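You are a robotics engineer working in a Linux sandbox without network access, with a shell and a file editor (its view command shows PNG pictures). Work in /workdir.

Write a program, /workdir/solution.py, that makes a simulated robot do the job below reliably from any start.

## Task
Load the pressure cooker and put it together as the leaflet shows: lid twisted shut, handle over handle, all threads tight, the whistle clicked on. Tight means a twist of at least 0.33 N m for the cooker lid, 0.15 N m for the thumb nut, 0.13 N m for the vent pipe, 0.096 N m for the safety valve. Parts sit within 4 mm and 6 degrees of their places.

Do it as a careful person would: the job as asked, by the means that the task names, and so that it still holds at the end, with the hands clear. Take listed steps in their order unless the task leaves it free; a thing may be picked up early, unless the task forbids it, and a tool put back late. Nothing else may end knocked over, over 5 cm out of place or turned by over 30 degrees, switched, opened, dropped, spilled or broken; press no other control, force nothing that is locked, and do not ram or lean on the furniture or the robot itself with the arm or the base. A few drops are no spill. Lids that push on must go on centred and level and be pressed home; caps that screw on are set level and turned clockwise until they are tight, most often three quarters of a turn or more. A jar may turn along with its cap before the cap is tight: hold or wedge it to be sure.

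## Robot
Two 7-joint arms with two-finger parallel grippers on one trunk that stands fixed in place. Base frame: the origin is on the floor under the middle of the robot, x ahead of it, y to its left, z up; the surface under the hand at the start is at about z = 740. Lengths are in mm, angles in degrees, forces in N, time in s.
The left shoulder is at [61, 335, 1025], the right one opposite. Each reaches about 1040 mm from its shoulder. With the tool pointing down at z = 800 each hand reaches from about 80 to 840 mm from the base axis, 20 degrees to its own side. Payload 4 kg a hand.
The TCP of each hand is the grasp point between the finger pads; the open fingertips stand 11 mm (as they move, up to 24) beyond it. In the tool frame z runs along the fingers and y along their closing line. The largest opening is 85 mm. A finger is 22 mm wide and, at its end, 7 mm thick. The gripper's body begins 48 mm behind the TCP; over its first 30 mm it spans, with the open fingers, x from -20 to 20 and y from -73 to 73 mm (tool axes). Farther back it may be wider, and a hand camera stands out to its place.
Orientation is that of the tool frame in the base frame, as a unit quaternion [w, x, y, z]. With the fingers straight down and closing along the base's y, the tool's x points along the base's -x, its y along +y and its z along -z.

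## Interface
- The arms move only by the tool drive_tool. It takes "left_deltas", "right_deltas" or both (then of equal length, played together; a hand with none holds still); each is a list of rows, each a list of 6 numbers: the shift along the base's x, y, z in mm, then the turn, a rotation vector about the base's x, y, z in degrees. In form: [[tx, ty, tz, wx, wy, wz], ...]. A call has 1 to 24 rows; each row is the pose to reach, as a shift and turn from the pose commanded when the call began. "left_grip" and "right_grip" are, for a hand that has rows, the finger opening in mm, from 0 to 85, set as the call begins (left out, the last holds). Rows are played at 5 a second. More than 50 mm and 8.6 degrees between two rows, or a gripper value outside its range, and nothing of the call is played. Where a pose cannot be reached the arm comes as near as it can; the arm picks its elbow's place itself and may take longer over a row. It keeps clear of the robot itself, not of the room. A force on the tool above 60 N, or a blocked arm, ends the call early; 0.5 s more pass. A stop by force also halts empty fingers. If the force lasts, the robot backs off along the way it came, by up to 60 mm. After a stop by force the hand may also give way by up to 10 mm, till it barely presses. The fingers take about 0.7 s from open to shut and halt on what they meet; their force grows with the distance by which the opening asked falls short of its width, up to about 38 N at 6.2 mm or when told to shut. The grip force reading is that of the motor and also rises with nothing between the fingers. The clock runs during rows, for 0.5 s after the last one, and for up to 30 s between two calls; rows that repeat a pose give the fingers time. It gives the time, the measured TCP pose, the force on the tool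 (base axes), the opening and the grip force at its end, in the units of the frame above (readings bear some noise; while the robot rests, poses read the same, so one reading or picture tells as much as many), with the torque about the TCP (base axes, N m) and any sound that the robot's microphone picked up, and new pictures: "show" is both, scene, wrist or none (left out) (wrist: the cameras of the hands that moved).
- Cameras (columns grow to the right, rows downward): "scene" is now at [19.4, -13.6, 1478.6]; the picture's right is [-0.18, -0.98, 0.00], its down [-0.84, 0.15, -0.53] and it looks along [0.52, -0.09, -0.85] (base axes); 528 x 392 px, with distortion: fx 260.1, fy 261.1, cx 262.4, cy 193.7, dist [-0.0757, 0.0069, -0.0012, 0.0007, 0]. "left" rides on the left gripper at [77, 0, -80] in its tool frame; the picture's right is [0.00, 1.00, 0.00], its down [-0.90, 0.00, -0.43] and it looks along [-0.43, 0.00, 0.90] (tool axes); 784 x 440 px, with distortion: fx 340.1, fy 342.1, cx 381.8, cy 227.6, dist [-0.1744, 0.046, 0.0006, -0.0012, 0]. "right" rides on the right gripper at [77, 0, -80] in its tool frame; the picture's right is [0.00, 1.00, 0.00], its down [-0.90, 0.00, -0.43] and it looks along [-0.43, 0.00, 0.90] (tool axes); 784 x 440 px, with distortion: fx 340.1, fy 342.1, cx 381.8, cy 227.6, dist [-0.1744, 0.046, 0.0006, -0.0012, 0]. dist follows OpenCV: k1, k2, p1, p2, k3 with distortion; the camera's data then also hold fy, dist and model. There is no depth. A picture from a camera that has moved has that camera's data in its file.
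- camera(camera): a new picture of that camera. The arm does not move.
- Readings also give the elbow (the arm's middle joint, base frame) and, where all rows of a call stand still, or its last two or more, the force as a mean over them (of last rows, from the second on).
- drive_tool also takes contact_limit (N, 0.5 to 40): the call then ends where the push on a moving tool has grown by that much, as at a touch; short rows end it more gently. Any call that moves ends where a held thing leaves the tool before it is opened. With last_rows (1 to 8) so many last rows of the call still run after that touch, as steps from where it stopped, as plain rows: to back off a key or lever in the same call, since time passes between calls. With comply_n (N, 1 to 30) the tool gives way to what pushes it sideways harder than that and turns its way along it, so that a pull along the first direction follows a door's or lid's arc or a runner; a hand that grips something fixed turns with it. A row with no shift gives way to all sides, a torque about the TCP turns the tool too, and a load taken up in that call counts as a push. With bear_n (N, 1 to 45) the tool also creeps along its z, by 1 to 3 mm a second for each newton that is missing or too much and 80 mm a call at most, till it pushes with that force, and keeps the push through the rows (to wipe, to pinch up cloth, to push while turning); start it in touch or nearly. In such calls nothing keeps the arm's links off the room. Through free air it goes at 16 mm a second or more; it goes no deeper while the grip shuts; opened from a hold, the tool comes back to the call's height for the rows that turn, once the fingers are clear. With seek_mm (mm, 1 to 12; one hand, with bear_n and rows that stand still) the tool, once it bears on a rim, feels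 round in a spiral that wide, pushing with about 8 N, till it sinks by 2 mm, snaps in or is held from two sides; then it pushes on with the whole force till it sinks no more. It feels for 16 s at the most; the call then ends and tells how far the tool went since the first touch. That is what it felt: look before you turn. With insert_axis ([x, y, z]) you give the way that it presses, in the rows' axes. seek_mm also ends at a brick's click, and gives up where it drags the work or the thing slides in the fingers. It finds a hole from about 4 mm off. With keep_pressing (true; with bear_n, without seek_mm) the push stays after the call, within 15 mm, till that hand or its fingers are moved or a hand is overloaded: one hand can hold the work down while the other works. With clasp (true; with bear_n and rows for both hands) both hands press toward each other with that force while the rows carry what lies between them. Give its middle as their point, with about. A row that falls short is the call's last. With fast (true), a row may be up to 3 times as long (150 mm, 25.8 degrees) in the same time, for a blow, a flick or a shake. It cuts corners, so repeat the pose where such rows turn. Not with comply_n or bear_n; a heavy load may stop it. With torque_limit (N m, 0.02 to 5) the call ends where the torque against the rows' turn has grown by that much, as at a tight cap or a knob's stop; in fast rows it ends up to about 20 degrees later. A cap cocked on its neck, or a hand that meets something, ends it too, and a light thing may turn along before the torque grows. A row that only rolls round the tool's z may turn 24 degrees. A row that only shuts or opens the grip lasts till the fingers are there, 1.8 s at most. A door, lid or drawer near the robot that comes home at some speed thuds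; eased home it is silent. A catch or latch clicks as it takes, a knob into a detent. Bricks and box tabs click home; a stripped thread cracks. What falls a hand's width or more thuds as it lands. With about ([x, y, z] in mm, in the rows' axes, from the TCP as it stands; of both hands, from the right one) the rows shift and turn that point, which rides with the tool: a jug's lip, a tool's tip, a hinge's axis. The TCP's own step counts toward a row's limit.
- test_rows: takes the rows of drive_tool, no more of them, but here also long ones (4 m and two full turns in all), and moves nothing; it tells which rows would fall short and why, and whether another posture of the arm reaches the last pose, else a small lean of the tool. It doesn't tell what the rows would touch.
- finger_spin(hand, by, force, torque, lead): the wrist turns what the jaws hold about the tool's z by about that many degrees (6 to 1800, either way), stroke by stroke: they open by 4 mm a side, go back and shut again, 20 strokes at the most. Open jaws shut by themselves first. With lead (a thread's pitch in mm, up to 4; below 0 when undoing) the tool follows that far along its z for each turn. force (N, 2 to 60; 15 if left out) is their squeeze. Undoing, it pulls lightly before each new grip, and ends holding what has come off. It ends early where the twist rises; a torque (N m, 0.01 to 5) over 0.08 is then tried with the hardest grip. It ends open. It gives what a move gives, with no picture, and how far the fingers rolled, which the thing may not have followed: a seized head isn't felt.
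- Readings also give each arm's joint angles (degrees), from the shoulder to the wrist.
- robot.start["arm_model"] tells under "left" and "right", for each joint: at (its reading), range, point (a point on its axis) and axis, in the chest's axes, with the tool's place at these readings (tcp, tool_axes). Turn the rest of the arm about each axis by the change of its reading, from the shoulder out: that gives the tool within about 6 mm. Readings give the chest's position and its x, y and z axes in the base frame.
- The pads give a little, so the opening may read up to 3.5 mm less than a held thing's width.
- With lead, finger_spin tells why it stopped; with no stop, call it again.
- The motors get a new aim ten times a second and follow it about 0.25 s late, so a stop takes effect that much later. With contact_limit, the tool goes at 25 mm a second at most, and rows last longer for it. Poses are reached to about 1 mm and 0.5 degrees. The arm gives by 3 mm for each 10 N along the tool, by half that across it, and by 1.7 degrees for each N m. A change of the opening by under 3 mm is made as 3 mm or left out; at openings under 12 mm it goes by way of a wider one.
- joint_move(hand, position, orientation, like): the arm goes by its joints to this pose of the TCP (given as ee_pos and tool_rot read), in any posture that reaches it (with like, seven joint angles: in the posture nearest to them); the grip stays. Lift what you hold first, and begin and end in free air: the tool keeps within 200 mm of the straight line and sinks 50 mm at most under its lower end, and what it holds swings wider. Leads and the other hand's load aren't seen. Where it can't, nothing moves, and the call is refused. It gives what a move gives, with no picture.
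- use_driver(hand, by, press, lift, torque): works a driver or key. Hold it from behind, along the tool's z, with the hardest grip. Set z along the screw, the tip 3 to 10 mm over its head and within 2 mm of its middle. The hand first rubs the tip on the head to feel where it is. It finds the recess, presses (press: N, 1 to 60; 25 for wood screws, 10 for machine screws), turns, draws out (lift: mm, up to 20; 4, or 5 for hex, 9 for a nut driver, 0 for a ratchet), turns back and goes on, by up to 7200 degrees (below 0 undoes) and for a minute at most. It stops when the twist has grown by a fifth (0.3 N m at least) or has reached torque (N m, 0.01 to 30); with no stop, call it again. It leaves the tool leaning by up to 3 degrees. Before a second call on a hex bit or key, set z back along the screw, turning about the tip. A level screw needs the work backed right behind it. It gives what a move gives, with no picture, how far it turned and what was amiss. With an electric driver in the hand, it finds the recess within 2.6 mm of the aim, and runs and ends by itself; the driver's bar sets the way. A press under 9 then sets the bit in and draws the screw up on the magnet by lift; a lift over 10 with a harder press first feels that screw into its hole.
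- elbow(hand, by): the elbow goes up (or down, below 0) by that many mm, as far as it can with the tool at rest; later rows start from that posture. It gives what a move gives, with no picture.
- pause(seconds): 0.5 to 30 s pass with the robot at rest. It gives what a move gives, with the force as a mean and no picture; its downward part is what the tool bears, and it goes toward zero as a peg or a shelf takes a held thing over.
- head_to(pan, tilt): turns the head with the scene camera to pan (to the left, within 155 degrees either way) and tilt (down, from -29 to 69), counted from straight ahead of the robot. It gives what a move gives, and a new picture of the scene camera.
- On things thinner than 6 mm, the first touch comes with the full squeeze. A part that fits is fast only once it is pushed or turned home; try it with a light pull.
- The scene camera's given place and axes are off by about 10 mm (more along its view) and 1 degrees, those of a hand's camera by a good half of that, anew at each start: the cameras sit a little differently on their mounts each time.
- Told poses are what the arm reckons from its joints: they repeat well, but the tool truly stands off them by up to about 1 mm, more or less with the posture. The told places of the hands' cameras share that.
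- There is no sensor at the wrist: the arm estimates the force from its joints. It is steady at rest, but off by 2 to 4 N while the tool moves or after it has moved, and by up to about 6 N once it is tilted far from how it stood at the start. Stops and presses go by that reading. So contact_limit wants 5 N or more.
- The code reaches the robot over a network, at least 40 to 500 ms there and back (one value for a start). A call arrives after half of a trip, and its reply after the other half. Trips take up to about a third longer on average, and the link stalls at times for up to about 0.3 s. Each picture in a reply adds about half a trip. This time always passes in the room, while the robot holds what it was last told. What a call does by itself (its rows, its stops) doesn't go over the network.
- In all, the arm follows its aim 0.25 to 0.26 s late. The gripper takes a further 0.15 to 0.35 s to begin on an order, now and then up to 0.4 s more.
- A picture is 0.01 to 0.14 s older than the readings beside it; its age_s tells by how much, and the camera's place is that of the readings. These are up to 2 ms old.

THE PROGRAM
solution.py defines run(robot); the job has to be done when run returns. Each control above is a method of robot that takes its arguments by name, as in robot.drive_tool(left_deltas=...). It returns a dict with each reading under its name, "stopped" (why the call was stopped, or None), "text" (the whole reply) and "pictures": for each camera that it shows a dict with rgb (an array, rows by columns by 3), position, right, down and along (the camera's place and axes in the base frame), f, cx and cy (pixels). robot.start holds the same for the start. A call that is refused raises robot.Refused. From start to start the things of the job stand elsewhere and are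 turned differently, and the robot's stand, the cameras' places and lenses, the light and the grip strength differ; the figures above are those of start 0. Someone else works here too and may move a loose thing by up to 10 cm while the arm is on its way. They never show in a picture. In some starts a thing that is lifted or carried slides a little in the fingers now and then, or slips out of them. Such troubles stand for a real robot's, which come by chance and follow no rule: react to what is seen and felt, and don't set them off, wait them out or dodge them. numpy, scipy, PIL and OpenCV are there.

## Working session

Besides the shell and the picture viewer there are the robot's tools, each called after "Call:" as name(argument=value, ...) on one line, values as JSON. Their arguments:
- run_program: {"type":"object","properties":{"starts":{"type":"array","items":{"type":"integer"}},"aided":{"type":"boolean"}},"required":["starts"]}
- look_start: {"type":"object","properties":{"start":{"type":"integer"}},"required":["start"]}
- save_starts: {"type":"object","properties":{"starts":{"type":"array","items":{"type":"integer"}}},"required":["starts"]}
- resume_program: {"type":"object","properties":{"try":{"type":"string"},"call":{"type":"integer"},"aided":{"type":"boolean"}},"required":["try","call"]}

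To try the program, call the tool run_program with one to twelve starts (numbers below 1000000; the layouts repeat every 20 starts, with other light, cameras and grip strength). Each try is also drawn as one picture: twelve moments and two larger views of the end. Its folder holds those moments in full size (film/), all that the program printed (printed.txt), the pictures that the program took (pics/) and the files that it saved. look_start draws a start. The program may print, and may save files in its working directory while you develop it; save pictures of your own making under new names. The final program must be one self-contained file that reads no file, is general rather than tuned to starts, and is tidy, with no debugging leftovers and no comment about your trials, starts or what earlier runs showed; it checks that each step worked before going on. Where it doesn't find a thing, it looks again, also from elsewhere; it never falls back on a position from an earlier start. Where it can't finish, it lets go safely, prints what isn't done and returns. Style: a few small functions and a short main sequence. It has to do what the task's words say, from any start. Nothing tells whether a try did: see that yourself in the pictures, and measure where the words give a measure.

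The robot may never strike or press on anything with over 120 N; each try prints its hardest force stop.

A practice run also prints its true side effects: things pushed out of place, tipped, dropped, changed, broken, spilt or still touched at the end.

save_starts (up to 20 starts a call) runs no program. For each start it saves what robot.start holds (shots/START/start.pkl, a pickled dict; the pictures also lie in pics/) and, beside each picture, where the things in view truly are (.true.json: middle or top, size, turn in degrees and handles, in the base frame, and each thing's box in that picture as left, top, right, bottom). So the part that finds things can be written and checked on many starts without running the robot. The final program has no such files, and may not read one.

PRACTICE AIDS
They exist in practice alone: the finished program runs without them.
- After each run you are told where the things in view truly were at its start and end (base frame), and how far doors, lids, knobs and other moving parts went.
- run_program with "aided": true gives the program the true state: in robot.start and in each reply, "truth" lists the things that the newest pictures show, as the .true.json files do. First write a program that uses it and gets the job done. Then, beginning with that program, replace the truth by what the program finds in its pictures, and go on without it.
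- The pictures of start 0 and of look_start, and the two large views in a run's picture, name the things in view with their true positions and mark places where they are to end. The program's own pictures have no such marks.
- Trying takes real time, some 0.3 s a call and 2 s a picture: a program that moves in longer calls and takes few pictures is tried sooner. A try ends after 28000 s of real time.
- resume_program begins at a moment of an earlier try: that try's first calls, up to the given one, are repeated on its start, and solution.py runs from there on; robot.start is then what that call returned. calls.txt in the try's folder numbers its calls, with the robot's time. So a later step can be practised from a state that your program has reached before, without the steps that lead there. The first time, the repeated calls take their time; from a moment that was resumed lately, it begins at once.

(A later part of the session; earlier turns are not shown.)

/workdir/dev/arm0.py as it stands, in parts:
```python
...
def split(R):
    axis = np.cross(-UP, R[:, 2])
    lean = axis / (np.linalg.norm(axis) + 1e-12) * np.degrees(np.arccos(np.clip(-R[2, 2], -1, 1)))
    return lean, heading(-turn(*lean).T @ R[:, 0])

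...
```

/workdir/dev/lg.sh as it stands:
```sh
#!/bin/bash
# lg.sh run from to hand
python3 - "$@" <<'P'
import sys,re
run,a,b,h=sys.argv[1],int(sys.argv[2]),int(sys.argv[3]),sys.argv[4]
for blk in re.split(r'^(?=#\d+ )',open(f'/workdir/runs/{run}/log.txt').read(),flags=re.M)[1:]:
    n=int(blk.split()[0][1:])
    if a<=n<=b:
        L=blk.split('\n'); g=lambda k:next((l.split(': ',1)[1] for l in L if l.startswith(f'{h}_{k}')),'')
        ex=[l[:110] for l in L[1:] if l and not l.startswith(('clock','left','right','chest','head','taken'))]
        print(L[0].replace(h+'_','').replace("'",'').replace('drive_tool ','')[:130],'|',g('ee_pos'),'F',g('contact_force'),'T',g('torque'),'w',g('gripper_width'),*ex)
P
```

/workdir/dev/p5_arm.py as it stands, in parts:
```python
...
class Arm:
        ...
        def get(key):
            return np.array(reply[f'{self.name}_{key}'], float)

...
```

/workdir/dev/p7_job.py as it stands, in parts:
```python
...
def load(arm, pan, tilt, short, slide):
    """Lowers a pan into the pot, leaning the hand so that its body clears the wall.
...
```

```bash
cd /workdir/dev; for r in 361 362 363 365 372 375 378; do echo $r; sed -n '/== vent/,/== whi/p' ../runs/072_start$r/dev.txt | grep -E "spin|VERIFY|slip" | cut -c1-200; done
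```

```text
361
  slip (0, 4.5) gap 10.3 [-1.   0.9  3.8] [-0.   3.5 10.3]
  slip (0, 0) gap 4.0 [-1.  -0.2  2.1] [-0.2 -0.   4. ]
  spin 1800 10 0.06 950.0  [521.8 -4.7 926.7] y33.6 t0.8 [  35.5 -163.7]
  spin 1800 10 0.06 119.0 t rose to the torque asked for [521.9 -4.5 925.1] y149.1 t0.3 [  7.6 -62.3]
  spin 12 60 0.19 1.0 t rose to the torque asked for [522.0 -4.6 926.5] y145.3 t0.3 [  8.5 -65.7]
  spin 12 60 0.19 1.0 t rose to the torque asked for [521.7 -4.2 928.0] y144.5 t0.1 [  8.7 -66.5]
  VERIFY vent pipe rolled 2.0 True moved -1.0 (-6.0, 915.0, 0, [-96.0, -96.0]) (-7.0, 915.0, 0, [-93.0, -93.0])
362
  slip (0, 4.5) gap 10.2 [-2.4 -0.4  0.7] [-0.1  4.8 10.2]
  slip (0, 0) gap 3.8 [-1.6  0.5  1. ] [ 0.3 -0.4  3.8]
  spin 1800 10 0.06 980.0  [434.4 6.5 925.1] y18.1 t0.6 [  54.1 -175.1]
  spin 1800 10 0.06 95.0 t rose to the torque asked for [434.3 6.9 925.6] y161.4 t0.6 [ 14.8 -53.8]
  spin 12 60 0.19 1.0 t rose to the torque asked for [434.8 6.6 925.8] y157.6 t0.2 [ 15.2 -56.4]
  spin 12 60 0.19 1.0 t rose to the torque asked for [434.9 6.6 927.9] y155.6 t0.2 [ 15.5 -58.3]
  VERIFY vent pipe rolled 1.0 True moved -2.0 (5.0, 915.0, 0, [-81.0, -80.0]) (3.0, 915.0, 0, [-80.0, -80.0])
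363
  slip (0, 4.5) gap 9.8 [ 0.5 -2.1  0.7] [0.8 5.2 9.8]
  slip (0, 0) gap 3.4 [ 1.  -0.6 -1.7] [0.1 0.2 3.4]
  spin 1800 10 0.06 960.0  [514.6 -20.9 925.1] y22.4 t0.5 [  38.5 -172.5]
  spin 1800 10 0.06 95.0 t rose to the torque asked for [513.7 -20.3 925.7] y147.2 t0.4 [  7.9 -63.4]
  spin 12 60 0.19 1.0 t rose to the torque asked for [513.8 -20.5 925.8] y143.9 t0.2 [  8.5 -65.9]
  spin 12 60 0.19 1.0 t rose to the torque asked for [513.9 -20.7 927.7] y142.0 t0.2 [  9.  -67.6]
  VERIFY vent pipe rolled 2.0 True moved -3.0 (-8.0, 915.0, 0, [-96.0, -97.0]) (-11.0, 915.0, 0, [-94.0, -95.0])
365
  slip (0, 4.5) gap 10.2 [ 1.3 -1.3 -0.7] [ 0.2  5.1 10.2]
  slip (0, 0) gap 3.8 [ 1.3 -2.5 -1.5] [-0.1  0.1  3.8]
  spin 1800 10 0.06 960.0  [432.7 6.4 927.5] y23.1 t0.5 [  45.1 -175.4]
  spin 1800 10 0.06 103.0 t rose to the torque asked for [432.7 6.3 924.8] y147.7 t0.4 [ 11.7 -68.3]
  spin 12 60 0.19 1.0 t rose to the torque asked for [432.9 5.9 925.8] y146.6 t0.1 [ 11.8 -69.3]
  spin 12 60 0.19 1.0 t rose to the torque asked for [432.9 6.0 927.9] y144.8 t0.2 [ 12.2 -70.9]
  VERIFY vent pipe rolled 1.0 True moved -1.0 (-5.0, 915.0, 0, [-96.0, -96.0]) (-6.0, 915.0, 0, [-96.0, -96.0])
372
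  slip (0, 4.5) gap 10.3 [-0.5 -0.4  2.3] [-0.3  4.6 10.3]
  slip (0, 0) gap 4.0 [-0.5  0.2  3.1] [ 0.1 -0.2  4. ]
  spin 1800 10 0.06 960.0  [563.1 31.6 925.5] y43.2 t0.9 [  29.9 -159.2]
  spin 1800 10 0.06 104.0 t rose to the torque asked for [561.6 31.6 926.4] y168.4 t0.3 [  3.  -45.9]
  spin 12 60 0.19 1.0 t rose to the torque asked for [561.2 31.7 926.7] y163.4 t0.3 [  4.2 -50.5]
  spin 12 60 0.19 1.0 t rose to the torque asked for [561.2 31.9 927.9] y161.7 t0.3 [  4.5 -52. ]
  VERIFY vent pipe rolled 1.0 True moved -1.0 (11.0, 915.0, 0, [-75.0, -76.0]) (10.0, 915.0, 0, [-74.0, -75.0])
375
  slip (0, 4.5) gap 10.1 [-0.8 -1.6  0.9] [ 0.4  4.2 10.1]
  slip (0, 0) gap 3.9 [-0.7  1.9  0. ] [ 0.  -0.2  3.9]
  spin 1800 10 0.06 950.0  [543.0 28.0 926.2] y43.6 t0.5 [  30.7 -159.4]
  spin 1800 10 0.06 119.0 t rose to the torque asked for [543.4 27.9 926.0] y158.7 t0.7 [  4.6 -55.6]
  spin 12 60 0.19 1.0 t rose to the torque asked for [543.4 28.0 925.9] y154.9 t0.0 [  5.4 -58.9]
  spin 12 60 0.19 1.0 t rose to the torque asked for [543.8 27.8 928.2] y153.9 t0.1 [  5.7 -59.9]
  VERIFY vent pipe rolled 2.0 True moved -2.0 (4.0, 915.0, 0, [-86.0, -86.0]) (2.0, 915.0, 0, [-84.0, -84.0])
378
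  slip (0, 4.5) gap 10.0 [ 0.3 -0.3  0. ] [ 0.4  4.8 10. ]
  slip (0, 0) gap 9.9 [-0.3 -2.  -0.2] [-0.4  0.4  9.9]
  slip (0.9, 0) gap 3.6 [-0.7 -1.5  0.8] [ 0.8 -0.3  3.6]
  spin 1800 10 0.06 980.0  [473.3 -16.4 925.7] y17.0 t0.8 [  48.9 -175.7]
  spin 1800 10 0.06 72.0 t rose to the torque asked for [473.9 -17.2 925.7] y104.6 t0.6 [ 26.  -98.9]
  spin 12 60 0.19 1.0 t rose to the torque asked for [473.9 -16.8 925.5] y99.0 t0.2 [  27.4 -104.1]
  spin 12 60 0.19 1.0 t rose to the torque asked for [473.6 -16.5 928.0] y97.9 t0.1 [  27.6 -105.3]
  VERIFY vent pipe rolled 1.0 True moved -1.0 (7.0, 915.0, 0, [-83.0, -83.0]) (6.0, 915.0, 0, [-81.0, -81.0])
```

```bash
cd /workdir/dev; ./lg.sh 072_start370 527 560 right | cut -c1-250; python3 - <<'P'
import pickle,glob
for f in sorted(glob.glob('/workdir/runs/072_start370/v05*.pkl')):
    t={t['name']:t for t in pickle.load(open(f,'rb'))['truth']}
    print(f[-9:], [(n,t[n]['centre'],t[n]['yaw']) for n in ('pressure cooker','cooker lid') if n in t])
P
```

```text
#527 {contact_limit: 6, deltas: ([-1.1, -0.2, -27.7, 0.0, 0.0, 0.0], 7)} | [640.6, -299.4, 770.0] F [-1.5, 0.8, 2.4] T [-0.1, -0.23, 0.07] w 37.7
#528 {deltas: ([0.0, 0.0, 0.0, 0.0, 0.0, 0.0], 1), grip: 0.0} | [640.6, -299.5, 769.7] F [-1.9, 0.6, 2.4] T [-0.11, -0.28, 0.05] w 24.7
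#529 {deltas: ([0.0, 0.0, 40.0, 0.0, 0.0, 0.0], 2)} | [640.5, -299.1, 810.0] F [-0.6, 0.8, 0.8] T [-0.14, -0.09, -0.1] w 24.7
#530 {deltas: ([-138.6, 192.8, 152.8, 0.0, -0.0, -124.5], 24)} | [501.9, -105.8, 963.5] F [-0.1, -0.3, 0.5] T [0.06, -0.07, -0.09] w 24.7
#531 {deltas: ([0.0, 0.0, -163.1, 0.0, -0.0, -0.0], 7)} | [502.0, -106.4, 799.9] F [-0.4, 0.5, -0.5] T [-0.08, -0.1, -0.07] w 24.7
#532 {contact_limit: 5, deltas: ([0.0, 0.0, -42.0, -0.0, 0.0, 0.0], 14)} | [502.0, -106.8, 769.8] F [0.5, -0.3, 1.4] T [-0.03, 0.0, -0.09] w 24.7 stopped in row 12 (right hand): the force on the tool changed by as much as was asked; the commanded pos
#533 {deltas: ([0.0, 0.0, 0.0, -0.0, -0.0, 0.0], 1), grip: 38.0} | [502.0, -106.8, 769.7] F [0.4, -0.3, 1.2] T [-0.03, 0.0, -0.08] w 38.0
#534 {deltas: ([0.0, 0.0, 60.0, -0.0, -0.0, 0.0], 3)} | [501.5, -106.4, 830.0] F [-0.2, -0.9, 1.8] T [0.04, -0.04, -0.11] w 38.0
#535 {deltas: ([-5.4, -14.4, 0.0, 33.5, 92.3, -150.6], 24), grip: 44.0} | [496.9, -120.5, 829.7] F [-3.5, 1.4, -4.0] T [0.36, -0.14, -0.43] w 43.9
#536 {deltas: ([0.0, 0.0, -21.2, 0.0, -0.0, -0.0], 2), grip: 44.0} | [496.5, -120.8, 808.0] F [-3.1, 1.1, -4.3] T [0.52, -0.22, -0.36] w 43.9
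#537 {deltas: ([0.0, 0.0, -39.0, 0.0, 0.0, 0.0], 3)} | [496.9, -121.4, 769.1] F [-2.5, 2.1, -1.7] T [0.06, -0.05, -0.3] w 43.9
#538 {deltas: ([-0.3, 0.2, 0.5, -0.0, 0.0, -0.0], 1)} | [496.6, -120.9, 770.5] F [-3.3, 3.4, -2.3] T [0.05, -0.14, -0.45] w 43.9
#539 {deltas: ([-0.0, -0.3, -0.9, -0.0, 0.0, -0.0], 1)} | [496.6, -121.2, 769.3] F [-2.4, 2.3, -2.8] T [0.15, -0.12, -0.28] w 43.9
#540 {contact_limit: 6, deltas: ([0.0, 0.0, -10.0, -0.0, 0.0, -0.0], 7)} | [496.1, -121.0, 763.1] F [-2.6, 0.6, -1.7] T [0.18, -0.1, -0.15] w 43.9 stopped in row 7 (right hand): the force on the tool changed by as much as was asked; the commanded pos
#541 {deltas: ([0.0, 0.0, 1.0, -0.0, 0.0, -0.0], 1)} | [496.1, -121.1, 764.0] F [-3.6, 0.8, -2.1] T [0.14, -0.15, -0.27] w 43.9
#542 {deltas: ([0.0, 0.0, 0.0, -0.0, 0.0, 0.0], 1), grip: 0.0} | [496.2, -121.1, 764.2] F [-3.5, 0.7, -2.3] T [0.16, -0.15, -0.25] w 25.2
#543 {deltas: ([7.7, 20.7, 38.7, -82.8, 30.0, 0.0], 14)} | [504.4, -103.1, 808.7] F [-5.6, -8.9, 9.0] T [1.57, -0.97, 0.35] w 25.2
#544 {deltas: ([-0.6, 2.8, -32.9, -2.2, 1.1, -0.0], 7)} | [507.4, -96.8, 800.8] F [-6.7, -11.2, 38.3] T [5.12, -1.88, 0.28] w 25.2
#545 {contact_limit: 6, deltas: ([0.0, 0.0, -12.0, 0.0, -0.0, 0.0], 8)} | [508.1, -100.4, 785.4] F [-4.1, 0.2, -7.4] T [-0.04, -0.4, 0.1] w 25.2 stopped in row 6 (right hand): the force on the tool changed by as much as was asked; the commanded pose 
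#546 {deltas: ([0.0, 0.0, 0.0, 0.0, -0.0, -0.0], 1), grip: 38.0} | [512.8, -100.3, 800.4] F [-0.4, 0.5, 1.4] T [-0.07, -0.16, -0.01] w 38.5
#547 {deltas: ([0.0, 0.0, 45.0, 0.0, -0.0, -0.0], 2)} | [512.2, -97.2, 843.7] F [-0.3, 1.4, 2.5] T [-0.13, -0.21, -0.06] w 38.5
#548 {deltas: ([1.7, -67.5, 34.3, 12.7, -8.8, -42.3], 8), grip: 85.0} | [514.2, -164.9, 878.0] F [-1.4, 1.6, 1.4] T [-0.28, -0.12, -0.06] w 85.3
#549 camera {camera: right} |  F  T  w 
#550 {deltas: ([-0.3, 64.5, -42.2, 0.0, 0.0, 2.6], 4), grip: 38.0} | [513.2, -99.9, 835.9] F [-1.0, -0.2, 0.6] T [0.03, -0.23, -0.01] w 38.0
#551 camera {camera: right} |  F  T  w 
#552 {deltas: ([-0.1, -0.0, -34.0, 0.0, 0.0, 0.0], 3)} | [513.1, -100.5, 801.4] F [-0.1, -0.5, 1.0] T [0.07, -0.05, 0.03] w 38.0
#553 {deltas: ([1.0, -2.8, 2.1, 0.0, 0.0, 0.0], 1)} | [514.1, -103.4, 803.8] F [-1.1, 1.0, 1.9] T [-0.12, -0.15, -0.09] w 38.0
#554 {deltas: ([-0.0, 0.1, -0.3, 0.0, 0.0, 0.0], 1)} | [514.1, -103.6, 803.4] F [-1.1, 1.1, 1.9] T [-0.14, -0.16, -0.09] w 38.0
#555 {contact_limit: 6, deltas: ([-0.0, 0.3, -28.4, 0.0, 0.0, 0.0], 8)} | [514.7, -103.3, 774.6] F [-1.2, -0.1, 1.3] T [0.0, -0.24, 0.04] w 38.0
#556 {deltas: ([0.0, 0.0, 0.0, 0.0, 0.0, 0.0], 1), grip: 0.0} | [514.8, -102.9, 775.1] F [-0.5, 0.3, 2.3] T [0.04, -0.18, 0.02] w 25.2
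#557 {deltas: ([0.0, 0.0, 40.0, 0.0, 0.0, 0.0], 2)} | [514.5, -103.2, 815.4] F [0.0, 0.1, 0.5] T [0.04, -0.01, -0.04] w 25.2
#558 {deltas: ([52.8, 201.3, 176.0, -0.0, 0.0, 59.0], 15)} | [567.4, 98.5, 991.3] F [-2.2, -0.2, 0.1] T [-0.03, -0.47, -0.05] w 25.2
#559 camera {camera: right} |  F  T  w 
#560 {deltas: ([4.7, 8.5, -25.0, -0.0, -0.0, 1.1], 3)} | [571.7, 107.0, 965.5] F [0.4, -0.8, -0.5] T [0.12, 0.04, -0.14] w 25.2
v0500.pkl [('pressure cooker', [626.0, 96.0, 805.0], -92.0), ('cooker lid', [590.0, 98.0, 884.0], -91.0)]
v0502.pkl [('pressure cooker', [626.0, 96.0, 805.0], -92.0), ('cooker lid', [590.0, 98.0, 884.0], -91.0)]
v0515.pkl [('pressure cooker', [626.0, 96.0, 805.0], -92.0), ('cooker lid', [590.0, 98.0, 884.0], -91.0)]
v0517.pkl [('pressure cooker', [626.0, 96.0, 805.0], -92.0), ('cooker lid', [590.0, 98.0, 884.0], -91.0)]
v0519.pkl [('pressure cooker', [626.0, 96.0, 805.0], -92.0), ('cooker lid', [590.0, 98.0, 884.0], -91.0)]
v0521.pkl [('pressure cooker', [626.0, 96.0, 805.0], -92.0), ('cooker lid', [590.0, 98.0, 884.0], -91.0)]
v0523.pkl [('pressure cooker', [626.0, 96.0, 805.0], -92.0), ('cooker lid', [590.0, 98.0, 884.0], -91.0)]
v0549.pkl [('pressure cooker', [629.0, 101.0, 805.0], -93.0), ('cooker lid', [593.0, 104.0, 884.0], -88.0)]
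v0551.pkl [('pressure cooker', [629.0, 101.0, 805.0], -93.0), ('cooker lid', [593.0, 104.0, 884.0], -88.0)]
v0559.pkl [('pressure cooker', [629.0, 101.0, 805.0], -93.0), ('cooker lid', [593.0, 104.0, 884.0], -88.0)]
v0561.pkl [('pressure cooker', [629.0, 101.0, 805.0], -93.0), ('cooker lid', [593.0, 104.0, 884.0], -88.0)]
v0581.pkl [('pressure cooker', [629.0, 101.0, 805.0], -93.0), ('cooker lid', [593.0, 104.0, 884.0], -88.0)]
```

```bash
cd /workdir/dev; cat p6_find.py; grep -n "HANDLE_END\|HANDLE_SEAT\|LID_SEAT\|LID_OPEN\|HANDLED_POT\|SHUT_POT\|FINGERTIP\|BOSS" p1_geo.py p2_shapes.py p3_vis.py
```

```text
# ---------------------------------------------------------------- finding and picking

class Part:
    """A thing of the job: its look, its grips (hand poses in its own frame) and where it was last seen.

    home is where it was first picked; looks holds the ways in which it may lie now; mistaken holds places
    where something else was taken for it; under is a part that it may push aside when it goes in badly.
    """

    def __init__(self, name, shape, opening, width, grips, floor=TRAY, under=None):
        self.name, self.shape, self.opening, self.width, self.grips, self.floor = name, shape, opening, width, grips, floor
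        self.upright, self.under, self.pose, self.home, self.troubles = shape, under, None, None, 0
        self.looks, self.tried, self.mistaken = [], [], []


def around(step, y, z, first=0):
    return [pose(rz=a) @ pose(0, y, z) for a in range(first, first + 360, step)]


def others(arm, part):
    return [thing for thing in (arm.pot, *arm.things) if thing is not part and thing.pose is not None]


def spot(arm, view, part, near, radius):
    """The part's pose within radius of near, if the view shows it there; notes how it lies."""
    for other in others(arm, part):
        if near[2, 3] < TRAY + 11:
            view.hide_shape(other.shape, other.pose)
    fits = []
    for shape in part.looks or [part.shape]:
        T, score = view.search(shape, level(near, facing=0), radius)
        score *= 1.3 if len(shape.tips) == 1 else 1
        turns = [0, -2.5, 2.5] if shape.period == 360 else [0]
        if part is arm.pot:
            turns.append(wrap(yaw(near) - yaw(T)))
        for turn in turns if score > .45 else ():
            found, met = refine([view], shape, T @ pose(rz=turn))
            fits.append((score + .3 * met, shape, found))
    if fits:
        _, part.shape, T = max(fits, key=lambda fit: fit[0])
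        return T


OVERVIEWS = (0, 190, 1120, 90), (0, 400, 1050, 90), (60, 230, 1080, 180), (-40, 0, 1100, 90), (-120, 300, 1080, 180)


def survey(arm, parts):
    """Looks over the arm's side of the table until all of the parts have been seen."""
    middle = arm.pot.pose if arm.pot.pose is not None else pose(500)
    for x, y, z, facing in OVERVIEWS:
        if all(part.pose is not None for part in parts):
            break
        place = pose(middle[0, 3] + x, middle[1, 3] + y * arm.side, z, rz=facing * arm.side)
        view = arm.look(arm.within_reach(place), grip=85)
        for part in parts:
            if part.pose is None:
                for T in part.mistaken:
                    view.hide_shape(part.shape, T)
                part.pose = spot(arm, view, part, level(place, part.floor) @ pose(60), 340)


def find_tray(arm, parts):
    """Finds the parts on the arm's side, and the tray on which most of them lie."""
    survey(arm, parts)
    seen = [part.pose[:2, 3] for part in parts if part.pose is not None]
    if not seen:
        raise Failure('the tray is not to be seen')
    near = pose(*np.mean(seen, 0), TABLE)
    view = arm.look(arm.within_reach(level(near, 1120, 90 * arm.side) @ pose(-110)))
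    T = max((view.search(TRAY_RIM, near @ pose(rz=a), 110) for a in range(-90, 90, 2)), key=lambda fit: fit[1])[0]
    arm.tray = refine([view], TRAY_RIM, T)[0]


def ground(arm, T):
    """The height of the tray or the table under T."""
    trays = [tray for tray in (arm.tray, arm.other.tray) if tray is not None]
    return TRAY if any((abs(inv(tray) @ T)[:2, 3] < TRAY_RIM.edges[:, :2].max(0)).all() for tray in trays) else TABLE


def side_on(arm, T):
    """The yaw, from T's, that has the camera at T's side and is the easier on the wrist."""
    return 90 * np.sign(wrap(arm.easy_yaw(T) - yaw(T)))


def close_look(arm, part, aside=-.3):
    top, facing = part.pose @ pose(z=part.shape.top), None
    if part.shape.size > 100:
        top, facing, aside = top @ pose(25), yaw(top) + side_on(arm, top), aside / 3
    places = [arm.vantage(top, more + 170 + min(1.5 * part.shape.size, 80), facing, aside) for more in (0, 50, 100, 150)]
    return arm.look(next((place for place in places if not arm.fouls(place)), places[-1]), grip=85)


def locate(arm, part):
    """Finds the part where it was last seen, or near there, or anywhere; gives the view that shows it."""
    for attempt in range(6):
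        survey(arm, [part])
        if part.pose is None:
            break
        last, view = part.pose, close_look(arm, part, .3 if attempt % 2 else -.3)
        T = spot(arm, view, part, last, 50 if part.shape in ON_POT and last[2, 3] > TRAY + 50 else 15)
        if T is not None and part is not arm.pot and part.shape.size > 20 and view.met(part.shape, T) < .6:
            T = refine([view], part.shape, T, part.shape.loose, reaches=(16, 8, 4, 2))[0]
        if T is not None and view.met(part.shape, T) > .5:
            part.pose = T
            return view
        part.pose = spot(arm, view, part, level(last, part.floor), 140)
        if attempt > 1:
            part.pose = None
            part.mistaken.append(last)
    part.mistaken.clear()
    raise Elsewhere(f'the {part.name} is not to be seen')


def spare_grips(part, grips):
    """Ways to take a small part when something stands in the way of its usual grips."""
    if part.shape is WASHER:
        return around(15, 0, 22)
    if part.upright not in FALLEN:
        return []
    sides = grips if len(part.shape.tips) == 1 else around(10, 0, grips[0][2, 3])
    return [pose(z=6.5) @ grip for grip in grips] + [grip @ pose(x) for grip in sides for x in (-6, 6)]


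def choose_grip(arm, part):
    """The grip that is easy on the wrist, clear of other things and has not failed yet."""
    def cost(grip):
        hand = level(part.pose @ grip)
        return (abs(wrap(yaw(hand) - arm.easy_yaw(hand))) + 30 * max(0, clash(hand, part.opening, points) + 8)
                + 20 * max(0, arm.overreach(hand)) + sum(150 for facing in part.tried if abs(wrap(yaw(hand) - facing, 180)) < 25))

    points = np.vstack([apply(arm.tray, TRAY_RIM.edges[:, :3]),
                        *(apply(thing.pose, thing.shape.edges[:, :3]) for thing in others(arm, part))])
    grips = around(180, 0, 26.3) if len(part.shape.tips) == 1 else part.grips
    usual, spare = min(grips, key=cost), min(spare_grips(part, grips) or grips, key=cost)
    return usual if cost(usual) < cost(spare) + (220 if part.shape is WASHER else 50) else spare


def measure(arm, views, part):
    """Fixes the part's pose from two views; a level part is taken to stand on the nearest known surface."""
    seen = [part.pose, views[1].search(part.shape, part.pose, 10)[0]]
    T, met = refine(views, part.shape, part.pose, part.shape.loose, reaches=(6, 6, 3, 2), seen=seen)
    floor = part.floor if part.floor > TRAY and T[2, 3] > TRAY + 4 else ground(arm, T)
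    if norm(lean(T)) < 2.5 and abs(T[2, 3] - floor) < 3:
        T, met = refine(views, part.shape, level(T, floor))
    if met < .4:
        raise Trouble(f'the {part.name} is not where it was')
    part.pose, part.home = T, T if part.home is None else part.home


def drag_clear(arm, handle, hand):
    """Draws the handle sideways off the tray's rim, under the shut fingertips."""
    inward = np.sign((inv(handle.pose) @ arm.tray)[1, 3]) * handle.pose[:3, 1]
    way = inward if ground(arm, handle.pose) == TRAY else -inward
    arm.travel(level(hand, handle.pose[2, 3] + HANDLE.top + FINGERTIP + 10), grip=0)
    arm.lower(18, force=5)
    arm.drive([pose(*d * way[:2]) @ arm.aim for d in np.r_[0, 0, 0, 0, 4:25:4]], bear_n=8)


def pick(arm, part):
    view = locate(arm, part)
    if part.shape is WASHER:
        part.pose = level(part.pose, facing=wrap(yaw(arm.tray), 90))
    grip = choose_grip(arm, part)
    if arm.overreach(level(part.pose @ grip)) > 0:
        raise Elsewhere(f'the {part.name} is out of reach')
    if part.looks and arm.fouls(level(part.pose @ grip), part.opening, -5):
        raise Trouble(f'the {part.name} lies too near the pot')
    above = level(part.pose @ grip, part.pose[2, 3] + part.shape.top + 55 + min(part.shape.size / 2, 50))
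    measure(arm, [view, arm.look(arm.within_reach(above), grip=part.opening)], part)
    goal = level(part.pose @ grip)
    goal[2, 3] = max(goal[2, 3], ground(arm, goal) + FINGERTIP - 1.5)
    if part.shape is HANDLE and clash(goal, part.opening, apply(arm.tray, TRAY_RIM.edges[:, :3])) > 0:
        drag_clear(arm, part, goal)
        raise Trouble("the handle lay against the tray's rim")
    arm.settle(arm.within_reach(pose(z=part.shape.top + 4 + FINGERTIP - grip[2, 3]) @ goal))
    if not arm.move(pose(*(goal - arm.pose)[:3, 3]) @ arm.aim, step=4, contact_limit=6):
        short = (arm.pose - goal)[2, 3]
        if short > (6 if part.upright in FALLEN else 4):
            part.tried.append(yaw(goal))
            raise Trouble(f'the fingers met something at the {part.name}')
        arm.rise(2.5 if part.upright in FALLEN else 1)
    if abs(arm.grip(0) - part.width) > 3:
        part.tried.append(yaw(goal))
        arm.grip(part.opening)
        raise Trouble(f'the {part.name} was not gripped')
    arm.part, arm.held = part, inv(level(goal, arm.pose[2, 3])) @ part.pose


def put_down(arm, place):
    """Sets what the hand holds down at this place."""
    part, goal = arm.part, place @ inv(arm.held)
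    arm.travel(arm.within_reach(pose(z=30) @ goal))
    arm.move(pose(z=-12) @ goal, step=3, contact_limit=5)
    part.pose = place
    arm.grip(part.opening)
    arm.rise(60)


def quarter_turn(arm, waist):
    """Turns the part at the free place so that its x side comes up, taking it with the hand laid far over."""
    low, pivot = arm.free @ pose(-1.5, ry=66) @ pose(-11, 0, FINGERTIP), arm.free @ pose(z=waist)
    arm.travel(pose(z=45) @ low, grip=44)
    arm.settle(pose(z=6) @ low)
    arm.lower(10, step=1.5)
    arm.rise(1)
    arm.grip(0)
    turned = pivot @ pose(ry=-88) @ inv(pivot) @ arm.pose
    arm.go(pose(z=30) @ arm.aim, pose(z=30) @ turned, step=15)
    arm.go(pose(z=16 - waist) @ turned, step=5)
    arm.lower(12, step=1.5)
    arm.grip(38)
    arm.rise(45)


def fetch(arm, part):
    """Picks and lifts the part; one that has fallen over or is held by a spare grip is first stood on the free place."""
    for _ in range(3):
        pick(arm, part)
        arm.rise(40)
        if part.upright not in FALLEN or (not part.shape.tips and abs(arm.held @ part.grips[0])[:3, 3].max() < 3):
            return
        put_down(arm, arm.free @ pose(rz=yaw(arm.held) - wrap(yaw(arm.held), part.shape.period or 1)))
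        for waist in part.shape.tips:
            quarter_turn(arm, waist)
    raise Trouble(f'the {part.name} does not stand up')
p1_geo.py:16:REACH, WRIST, FINGERTIP = 726., 309.5, 23.5
p2_shapes.py:55:BOSS = (-34.4, 35.9)
p2_shapes.py:56:DOME, BRACKET = [*SKIRT, ring(14, 38.8), ring(12.2, 28.8, 0, BOSS)], bar(42, 128, 11.7, 30.9)
p2_shapes.py:57:LID_SEAT, LID_OPEN, PITCH = pose(z=116.7), 46., 1.25
p2_shapes.py:58:HANDLE_SEAT = LID_SEAT @ pose(104, 0, 31.1)
p2_shapes.py:69:HANDLE_END = Shape([POT_HANDLE[POT_HANDLE[:, 0] > 140]],
p2_shapes.py:81:SHUT_RIM = Shape([moved(LID_SEAT, edges) for edges in SKIRT])
p2_shapes.py:82:SHUT_POT = Shape([moved(LID_SEAT, edges) for edges in (*DOME, BRACKET)], period=360, core=SHUT_RIM)
p2_shapes.py:83:HANDLED_POT = Shape([*(moved(LID_SEAT, edges) for edges in DOME), *(moved(HANDLE_SEAT, edges) for edges in GRIP_BAR)],
```

```bash
cd /workdir/dev; cat p2_shapes.py | sed -n '60,200p'; grep -n "VERIFY vent" -B3 ../runs/072_start361/dev.txt | head; awk '$4=="finger_spin"{print $1,$2,$3}' ../runs/072_start361/calls.txt | tail -6; tail -3 ../runs/072_start361/calls.txt | cut -c1-200
```

```text
GRIP_BAR = [bar(-64, 88.3, 14.05, 13, -1), bar(-64, 88.3, 14.05, 0, 1)]
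HOLES = [(DARK, ring(1, 13, 0, (x, 0)), ring(7, 13, 0, (x, 0))) for x in (0, -50)]
POT_HANDLE = np.vstack([outline([(98, -13), (195, -13), (195, 13), (98, 13)], z, side) for z, side in ((98, -1), (87, 1))])
POT_DARK = DARK, bar(105, 185, 6, 95), outline([(105, -24), (205, -24), (205, 24), (105, 24)], 95)
POT_RIM = [ring(87.2, 125.2, -1), ring(75, 130)]
SEALED_RIM = [ring(86.8, 131, -1), ring(78.6, 131), ring(75, 130)]

TRAY_RIM = Shape([bar(-158.5, 158.5, 148.5, 12)])
POT = Shape([*POT_RIM, POT_HANDLE], POT_DARK, period=360, core=Shape(POT_RIM))
HANDLE_END = Shape([POT_HANDLE[POT_HANDLE[:, 0] > 140]],
                   (DARK, bar(168, 188, 7, 95), outline([(160, -24), (206, -24), (206, 24), (160, 24)], 95)))
SEALED_POT = Shape([*SEALED_RIM, POT_HANDLE], POT_DARK, period=360, core=Shape(SEALED_RIM))
TRIVET = Shape(SPOKES, rims=[ring(53.7, 17)], period=90, core=Shape([ring(53.7, 17)]),
               in_hand=Shape([*SPOKES, ring(54.7, 16.3, -1), ring(52.6, 18.5, 1), ring(54.8, 2, 1)]))
PAN = Shape([ring(55.8, 42.2, -1), ring(54.3, 43.8, 1), ring(55.1, 5.5, 1)])
DAL = Shape([], (YELLOW, ring(35, 26), ring(64, 42)), rims=[ring(54.7, 43.3)], in_hand=PAN)
RICE = Shape([], (PALE, ring(35, 26), ring(64, 42)), (GREY, ring(35, 26), ring(64, 42)), rims=[ring(54.7, 43)], in_hand=PAN)
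COVER = Shape([ring(55.4, 7.3), ring(10.7, 25)], (PALE, ring(40, 7), ring(64, 7)))
GASKET = Shape([ring(86.5, 6, -1), ring(86.5, .5, 1), ring(78.5, 6, 1), ring(78.5, .5, -1)],
               (DARK, ring(82.6, 4), np.r_[ring(72, 4), ring(94, 4)]))
LID = Shape([*DOME, BRACKET], period=360, core=Shape(SKIRT))
SHUT_RIM = Shape([moved(LID_SEAT, edges) for edges in SKIRT])
SHUT_POT = Shape([moved(LID_SEAT, edges) for edges in (*DOME, BRACKET)], period=360, core=SHUT_RIM)
HANDLED_POT = Shape([*(moved(LID_SEAT, edges) for edges in DOME), *(moved(HANDLE_SEAT, edges) for edges in GRIP_BAR)],
                    period=360, core=SHUT_RIM)
HANDLE = Shape([*GRIP_BAR, ring(3.4, 13), ring(3.4, 13, 0, (-50, 0))], *HOLES, period=360,
               core=Shape([ring(3.4, 13)], HOLES[0]), sway=(.3, 3))
NUT_FACE = (YELLOW, ring(8, 12), ring(18, 6)), (DARK, ring(1, 13), ring(8, 12))
NUT = Shape([ring(11.8, 13.2, -1), ring(11.8, 4, 1), ring(3, 13.2)], *NUT_FACE)
WASHER = Shape([ring(12, 2.9, -1), ring(12, 1.2, 1), ring(4.35, 2.9, 1)], (RED, ring(8, 2.9), np.r_[ring(16, 2), ring(1, 2)]))
VALVE_CAP = RED, np.r_[ring(1, 15.5), ring(5, 15.5)], ring(12, 12)
VALVE_BODY = YELLOW, ring(9, 11), ring(17, 6)
VALVE = Shape([hexagon(12.6, -1), hexagon(.6, 1), ring(7.7, 16, -1)], VALVE_CAP, VALVE_BODY, period=60,
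              core=Shape([ring(7.7, 16)], VALVE_CAP, VALVE_BODY))
VENT_BODY = GREY, np.r_[ring(7, 12), ring(2, 30)], ring(18, 4)
VENT = Shape([hexagon(12.8), hexagon(0, 1), ring(3.7, 32.4)], VENT_BODY, period=60,
             core=Shape([ring(10.4, 12.8), ring(3.7, 32.4)], VENT_BODY))
WHISTLE = Shape([ring(10.5, 32, -1), ring(13, 1.5, 1), ring(11.6, 23.5, 1)], (DARK, np.r_[ring(2, 33), ring(8, 33)], ring(19, 28)))
ON_POT = {TRIVET: 4, DAL: 16, RICE: 54, COVER: 92, GASKET: 125, LID: 117}

# Small parts that have fallen over. On its side, a part has its top toward x and its frame under its waist.
WAIST = 8.5


def on_side(drums, *patches):
    """A part made of drums (radius, from, to), with the streaks of light along them; the first drum bears it."""
    height, edges = drums[0][0], []
    for r, start, end in drums:
        edges += [ring(r - .5, z, 1) for z in (start, end) if r > 5]
        for z in np.arange(start + 2, end - 1, 1.5 if r < 5 else 3.5):
            edges.append(ring(r, z, 1)[::3])
            edges[-1][:, 3:6] = 0, 0, 1
    core = Shape([ring(.1, height)], (patches[0][0], ring(4, 2 * height), ring(28, height)))
    return Shape([moved(pose(-WAIST, 0, height, ry=90), rows) for rows in edges], *patches,
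                 period=360, core=core, sway=(.1, .1), tips=(height,))


VALVE_FOOT = YELLOW, ring(8, 16), ring(19, 10)
FALLEN = {
    NUT: [on_side([(11.8, 4, 13.2), (6.5, 0, 4)], (YELLOW, np.r_[bar(-3, 3, 9, 18), bar(-7, -6, 4, 15)], bar(-13, 9, 15, 12))),
          Shape([ring(11.8, 9.2, -1), ring(11.8, 0, 1), ring(6.5, 13.2), ring(3.5, 13.2)], *NUT_FACE, tips=(4.7, 11.8))],
    VALVE: [on_side([(10.5, .6, 12.6), (7.7, 12.6, 16)], (YELLOW, bar(-6, 2, 8, 16), bar(-13, 12, 15, 10)),
                    (RED, bar(5.5, 6.5, 4, 16), bar(-6, 2, 5, 20))),
            Shape([hexagon(16, -1), hexagon(3.4, 1), ring(4.5, 16)], VALVE_FOOT, period=60,
                  core=Shape([ring(4.5, 16)], VALVE_FOOT), tips=(7.5, 10.5))],
    VENT: [on_side([(10.5, 0, 12.8), (3.7, 15, 32.4)], (GREY, bar(-6, 2, 5, 20), bar(-16, 30, 17, 10)),
                   *((GREY, bar(9, 21, 1, 13), outline([(10, y), (28, y)], 10)) for y in (-8, 8)))],
    WHISTLE: [on_side([(13, 0, 23.5), (10.5, 23.5, 32)], (GREY, bar(-5, 11, 5, 25), bar(-17, 33, 20, 13)),
                      (DARK, bar(17, 23, 8, 17), bar(10, 30, 15, 17))),
              Shape([ring(13, 34), ring(4.7, 34)], (PALE, ring(9, 34), np.r_[ring(1, 34), ring(18, 34)]), tips=(25.5, 13))]}
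181-  spin 12 60 0.19 1.0 t rose to the torque asked for [522.0 -4.6 926.5] y145.3 t0.3 [  8.5 -65.7]
182-  spin 12 60 0.19 1.0 t rose to the torque asked for [521.7 -4.2 928.0] y144.5 t0.1 [  8.7 -66.5]
183-  screwed True turns 3.0
184:  VERIFY vent pipe rolled 2.0 True moved -1.0 (-6.0, 915.0, 0, [-96.0, -96.0]) (-7.0, 915.0, 0, [-93.0, -93.0])
436 1216.6 s
464 1324.7 s
466 1349.8 s
468 1363.0 s
471 1377.4 s
476 1392.5 s
528 1455.3 s drive_tool
529 1456.3 s drive_tool
530 1459.6 s drive_tool
```

```bash
cd /workdir/dev; ./lg.sh 072_start361 462 482 right | cut -c1-260; sed -n '/^#476 /,/^#477 /p' ../runs/072_start361/log.txt | cut -c1-300; cat prac_stop.py | head -30; cat mk.sh
```

```text
#462 {deltas: ([-0.4, -0.8, 0.0, 0.0, 0.0, -0.0], 1)} | [522.2, -4.7, 940.0] F [-0.3, -0.5, 2.5] T [0.1, -0.13, -0.08] w 20.1
#463 {contact_limit: 6, deltas: ([0.0, 0.0, -17.7, 0.0, 0.0, -0.0], 12)} | [521.7, -4.2, 929.2] F [-1.0, -0.2, 2.1] T [0.28, -0.27, 0.1] w 20.1 stopped in row 12 (right hand): the force on the tool changed by as much as was asked; the commanded pose now 
#464 finger_spin {hand: right, by: 1800, force: 10, torque: 0.06, lead: 1.25} | [521.8, -4.7, 926.7] F [-2.2, 1.2, 3.1] T [-0.1, -0.39, 0.0] w 30.7 fingers rolled: 950.0 strokes: 6
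#465 {deltas: ([0.0, 0.0, -0.2, -0.8, -0.1, 0.0], 1)} | [522.0, -4.0, 925.6] F [-2.7, 0.5, 3.2] T [0.08, -0.44, 0.07] w 30.7
#466 finger_spin {hand: right, by: 1800, force: 10, torque: 0.06, lead: 1.25} | [521.9, -4.5, 925.1] F [-2.4, 0.6, 3.2] T [-0.02, -0.41, 0.01] w 30.7 fingers rolled: 119.0 strokes: 3 stopped: the twist at the wrist rose to the torque asked for
#467 {deltas: ([0.0, 0.0, 1.0, 0.2, -0.2, 0.0], 1)} | [522.0, -4.5, 926.3] F [-1.9, 0.3, 3.0] T [0.03, -0.37, 0.01] w 30.7
#468 finger_spin {hand: right, by: 12, force: 60, torque: 0.19, lead: 1.25} | [522.0, -4.6, 926.5] F [-1.0, 1.2, 2.0] T [0.05, -0.27, 0.23] w 30.7 fingers rolled: 1.0 strokes: 2 stopped: the twist at the wrist rose to the torque asked for
#469 {deltas: ([0.0, 0.0, -0.4, 0.2, -0.2, 0.0], 1)} | [522.0, -4.7, 926.5] F [-1.2, 1.4, 2.2] T [0.04, -0.3, 0.23] w 30.7
#470 {deltas: ([0.0, 0.0, 2.0, 0.0, 0.0, 0.0], 1)} | [521.8, -4.3, 927.7] F [-0.8, 1.3, 1.9] T [-0.01, -0.26, 0.19] w 30.7
#471 finger_spin {hand: right, by: 12, force: 60, torque: 0.19, lead: 1.25} | [521.7, -4.2, 928.0] F [-1.6, 1.0, 2.8] T [-0.13, -0.21, -0.07] w 30.7 fingers rolled: 1.0 strokes: 2 stopped: the twist at the wrist rose to the torque asked for
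#472 {deltas: ([0.0, 0.0, -1.9, 0.1, -0.0, -0.0], 1)} | [521.7, -4.4, 925.6] F [-1.3, 0.5, 3.0] T [-0.09, -0.25, 0.18] w 30.7
#473 {deltas: ([0.0, 0.0, 0.0, 0.0, 0.0, 0.0], 1), grip: 38.0} | [521.7, -4.3, 925.6] F [-1.2, 0.3, 2.7] T [-0.07, -0.24, 0.18] w 38.1
#474 {deltas: ([0.0, 0.0, 3.5, 0.0, 0.0, 0.0], 1)} | [521.7, -4.5, 929.5] F [-1.1, 0.8, 2.5] T [-0.03, -0.26, 0.07] w 38.1
#475 camera {camera: right} |  F  T  w 
#476 finger_spin {hand: right, by: 40, force: 60, torque: 0.1495, lead: 1.25} | [521.8, -4.3, 929.9] F [-2.1, 0.4, 4.3] T [0.06, -0.39, -0.01] w 30.7 fingers rolled: 2.0 strokes: 2 stopped: the twist at the wrist rose to the torque asked for
#477 {deltas: ([0.0, 0.0, 0.0, 0.0, 0.0, 0.0], 1), grip: 38.0} | [521.7, -4.3, 929.9] F [-2.2, 0.5, 4.2] T [0.05, -0.39, -0.01] w 38.1
#478 camera {camera: right} |  F  T  w 
#479 {deltas: ([0.0, 0.0, 60.1, 0.0, 0.0, 0.0], 3)} | [521.1, -4.4, 990.0] F [0.9, -0.1, 2.0] T [0.02, 0.11, 0.01] w 38.1
#480 joint_move {hand: right, position: [400.0, -400.0, 1080.0], orientation: [0.0, 0.8660254037844386, 0.5000000000000001, 0.0],  | [400.4, -399.9, 1079.6] F [0.2, 1.3, 3.0] T [-0.06, -0.02, 0.04] w 38.1
#481 {deltas: ([-0.4, -0.1, 0.4, -0.1, 0.1, -0.2], 1)} | [399.3, -399.9, 1079.6] F [-0.7, 0.9, 2.2] T [-0.05, -0.18, 0.05] w 38.1
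#482 {deltas: ([193.8, -40.5, -211.0, 0.0, 0.0, -65.4], 13), grip: 85.0} | [593.2, -440.1, 869.0] F [-2.3, 0.5, 1.8] T [-0.02, -0.46, 0.08] w 85.2
#476 finger_spin {'hand': 'right', 'by': 40, 'force': 60, 'torque': 0.1495, 'lead': 1.25}
clock: 1392.5
left_ee_pos: [400.7, 399.1, 1079.6]
left_tool_rot: [0.001, 0.867, -0.498, 0.001]
left_contact_force: [1.5, 1.1, -1.1]
left_mean force: [1.44, 1.03, -1.16]
left_torque: [-0.23, 0.24, -0.02]
left_gripper_width: 38.1
left_grasp_force: 0.1
left_joint angles: [-16.1, 5.3, -4.7, 94.7, 0.3, 79.9, 71.0]
left_elbow: [95.0, 346.0, 1444.1]
right_ee_pos: [521.8, -4.3, 929.9]
right_tool_rot: [0.0, 0.948, -0.318, 0.0]
right_contact_force: [-2.1, 0.4, 4.3]
right_mean force: [-2.26, 0.42, 4.22]
right_torque: [0.06, -0.39, -0.01]
right_gripper_width: 30.7
right_grasp_force: 0.0
right_joint angles: [39.8, 39.9, 9.1, 70.5, -6.1, 70.1, -67.8]
right_elbow: [271.0, -161.1, 1346.9]
chest position: [0.0, -0.0, 1024.7]
chest axes: [[1.0, 0.0, 0.0], [0.0, 1.0, 0.0], [0.0, 0.0, 1.0]]
head pan, tilt: [0.0, 55.1]
fingers rolled: 2.0
strokes: 2
stopped: the twist at the wrist rose to the torque asked for
#477 drive_tool {'right_deltas': ([0.0, 0.0, 0.0, 0.0, 0.0, 0.0], 1), 'right_grip': 38.0}

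_fit2 = fit
def fit(arm, part, *a):
    if part.name == 'cover': raise Failure('practice ends here')
    _fit2(arm, part, *a)
#!/bin/bash
cat "$@" > /workdir/solution.py
```

```bash
cd /workdir/dev; cat > /workdir/solution.py <<'P'
import numpy as np
def run(robot):
    out = open('dev.txt', 'w')
    def state(tag, r=None):
        t = {t['name']: t for t in robot.camera(camera='right').get('truth', [])}
        s = [(n, t[n]['yaw'], t[n]['centre'], t[n]['tilt']) for n in ('pressure cooker', 'cooker lid', 'vent pipe') if n in t]
        print(tag, s, r and (r['right_torque'], r['right_contact_force'], r['right_gripper_width'], r.get('fingers rolled'), [l for l in r['text'].split('\n') if l.startswith('heard')]), file=out, flush=True)
    Z = [0, 0, 0, 0, 0, 0]
    state('start')
    for k in range(2):
        state('shut', robot.drive_tool(right_deltas=[Z] * 10, right_grip=0))
        state('hold 10 s', robot.pause(seconds=10))
        state('open', robot.drive_tool(right_deltas=[Z] * 3, right_grip=38))
    for k in range(4):
        state('spin', robot.finger_spin(hand='right', by=12, force=60, torque=.19, lead=1.25))
    state('pause', robot.pause(seconds=20))
    state('shut', robot.drive_tool(right_deltas=[Z] * 10, right_grip=0))
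    for k in range(16):
        r = robot.drive_tool(right_deltas=[[0, 0, 0, 0, 0, -1]] * 3)
        state('turn %d' % k, r)
    state('open', robot.drive_tool(right_deltas=[Z] * 3, right_grip=38))
P
```

```text
(no output)
```

Call:
resume_program(try="072_start361", call=475, aided=true)

```text
start 361: the program ran to its end; ended at 1508 s after 59 calls; force stops 0; side effects: none; picture: runs/073_start361/film.png
truly, at the start (base frame, mm): pressure cooker middle [592.0, -19.0, 805.0], turned -91.0 degrees; ring trivet middle [488.0, -202.0, 752.0], turned -91.0 degrees; dal pan middle [648.0, -231.0, 765.0], turned -91.0 degrees; rice pan middle [492.0, -360.0, 765.0], turned -91.0 degrees; pan cover middle [489.0, 234.0, 757.0], turned -93.0 degrees; gasket middle [648.0, -231.0, 755.0], turned -91.0 degrees; lid handle middle [640.0, 188.0, 758.0], turned -93.0 degrees; fibre washer middle [466.0, 438.0, 753.0], turned -93.0 degrees; fibre washer middle [464.0, 386.0, 753.0], turned -93.0 degrees; cooker lid middle [647.0, 340.0, 770.0], turned 177.0 degrees; thumb nut middle [519.0, 432.0, 750.0], turned -93.0 degrees; thumb nut middle [517.0, 380.0, 750.0], turned -93.0 degrees; vent pipe middle [696.0, -390.0, 760.0], turned -91.0 degrees; safety valve middle [477.0, 331.0, 752.0], turned -93.0 degrees; whistle weight middle [621.0, -389.0, 761.0], turned -91.0 degrees; cooker lid tray middle [586.0, 311.0, 746.0], turned -93.0 degrees
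truly, at the end (base frame, mm): pressure cooker middle [575.0, -18.0, 805.0], turned -104.0 degrees; ring trivet middle [523.0, -5.0, 752.0], turned 66.0 degrees; dal pan middle [523.0, -7.0, 777.0], turned -81.0 degrees; rice pan middle [524.0, -7.0, 815.0], turned -68.0 degrees; pan cover middle [523.0, -6.0, 845.0], turned -130.0 degrees; gasket middle [522.0, -4.0, 868.0], turned -25.0 degrees; lid handle middle [635.0, -31.0, 894.0], turned -103.0 degrees; fibre washer middle [498.0, 39.0, 887.0], turned 77.0 degrees; fibre washer middle [523.0, -4.0, 897.0], turned 58.0 degrees; cooker lid middle [540.0, -8.0, 883.0], turned -104.0 degrees; thumb nut middle [575.0, -17.0, 907.0], turned 78.0 degrees; thumb nut middle [624.0, -29.0, 907.0], turned 153.0 degrees; vent pipe middle [523.0, -4.0, 915.0], turned -25.0 degrees; safety valve middle [498.0, 39.0, 898.0], turned 171.0 degrees; whistle weight middle [621.0, -389.0, 761.0], turned -91.0 degrees; cooker pans tray middle [583.0, -283.0, 746.0], turned -91.0 degrees
```

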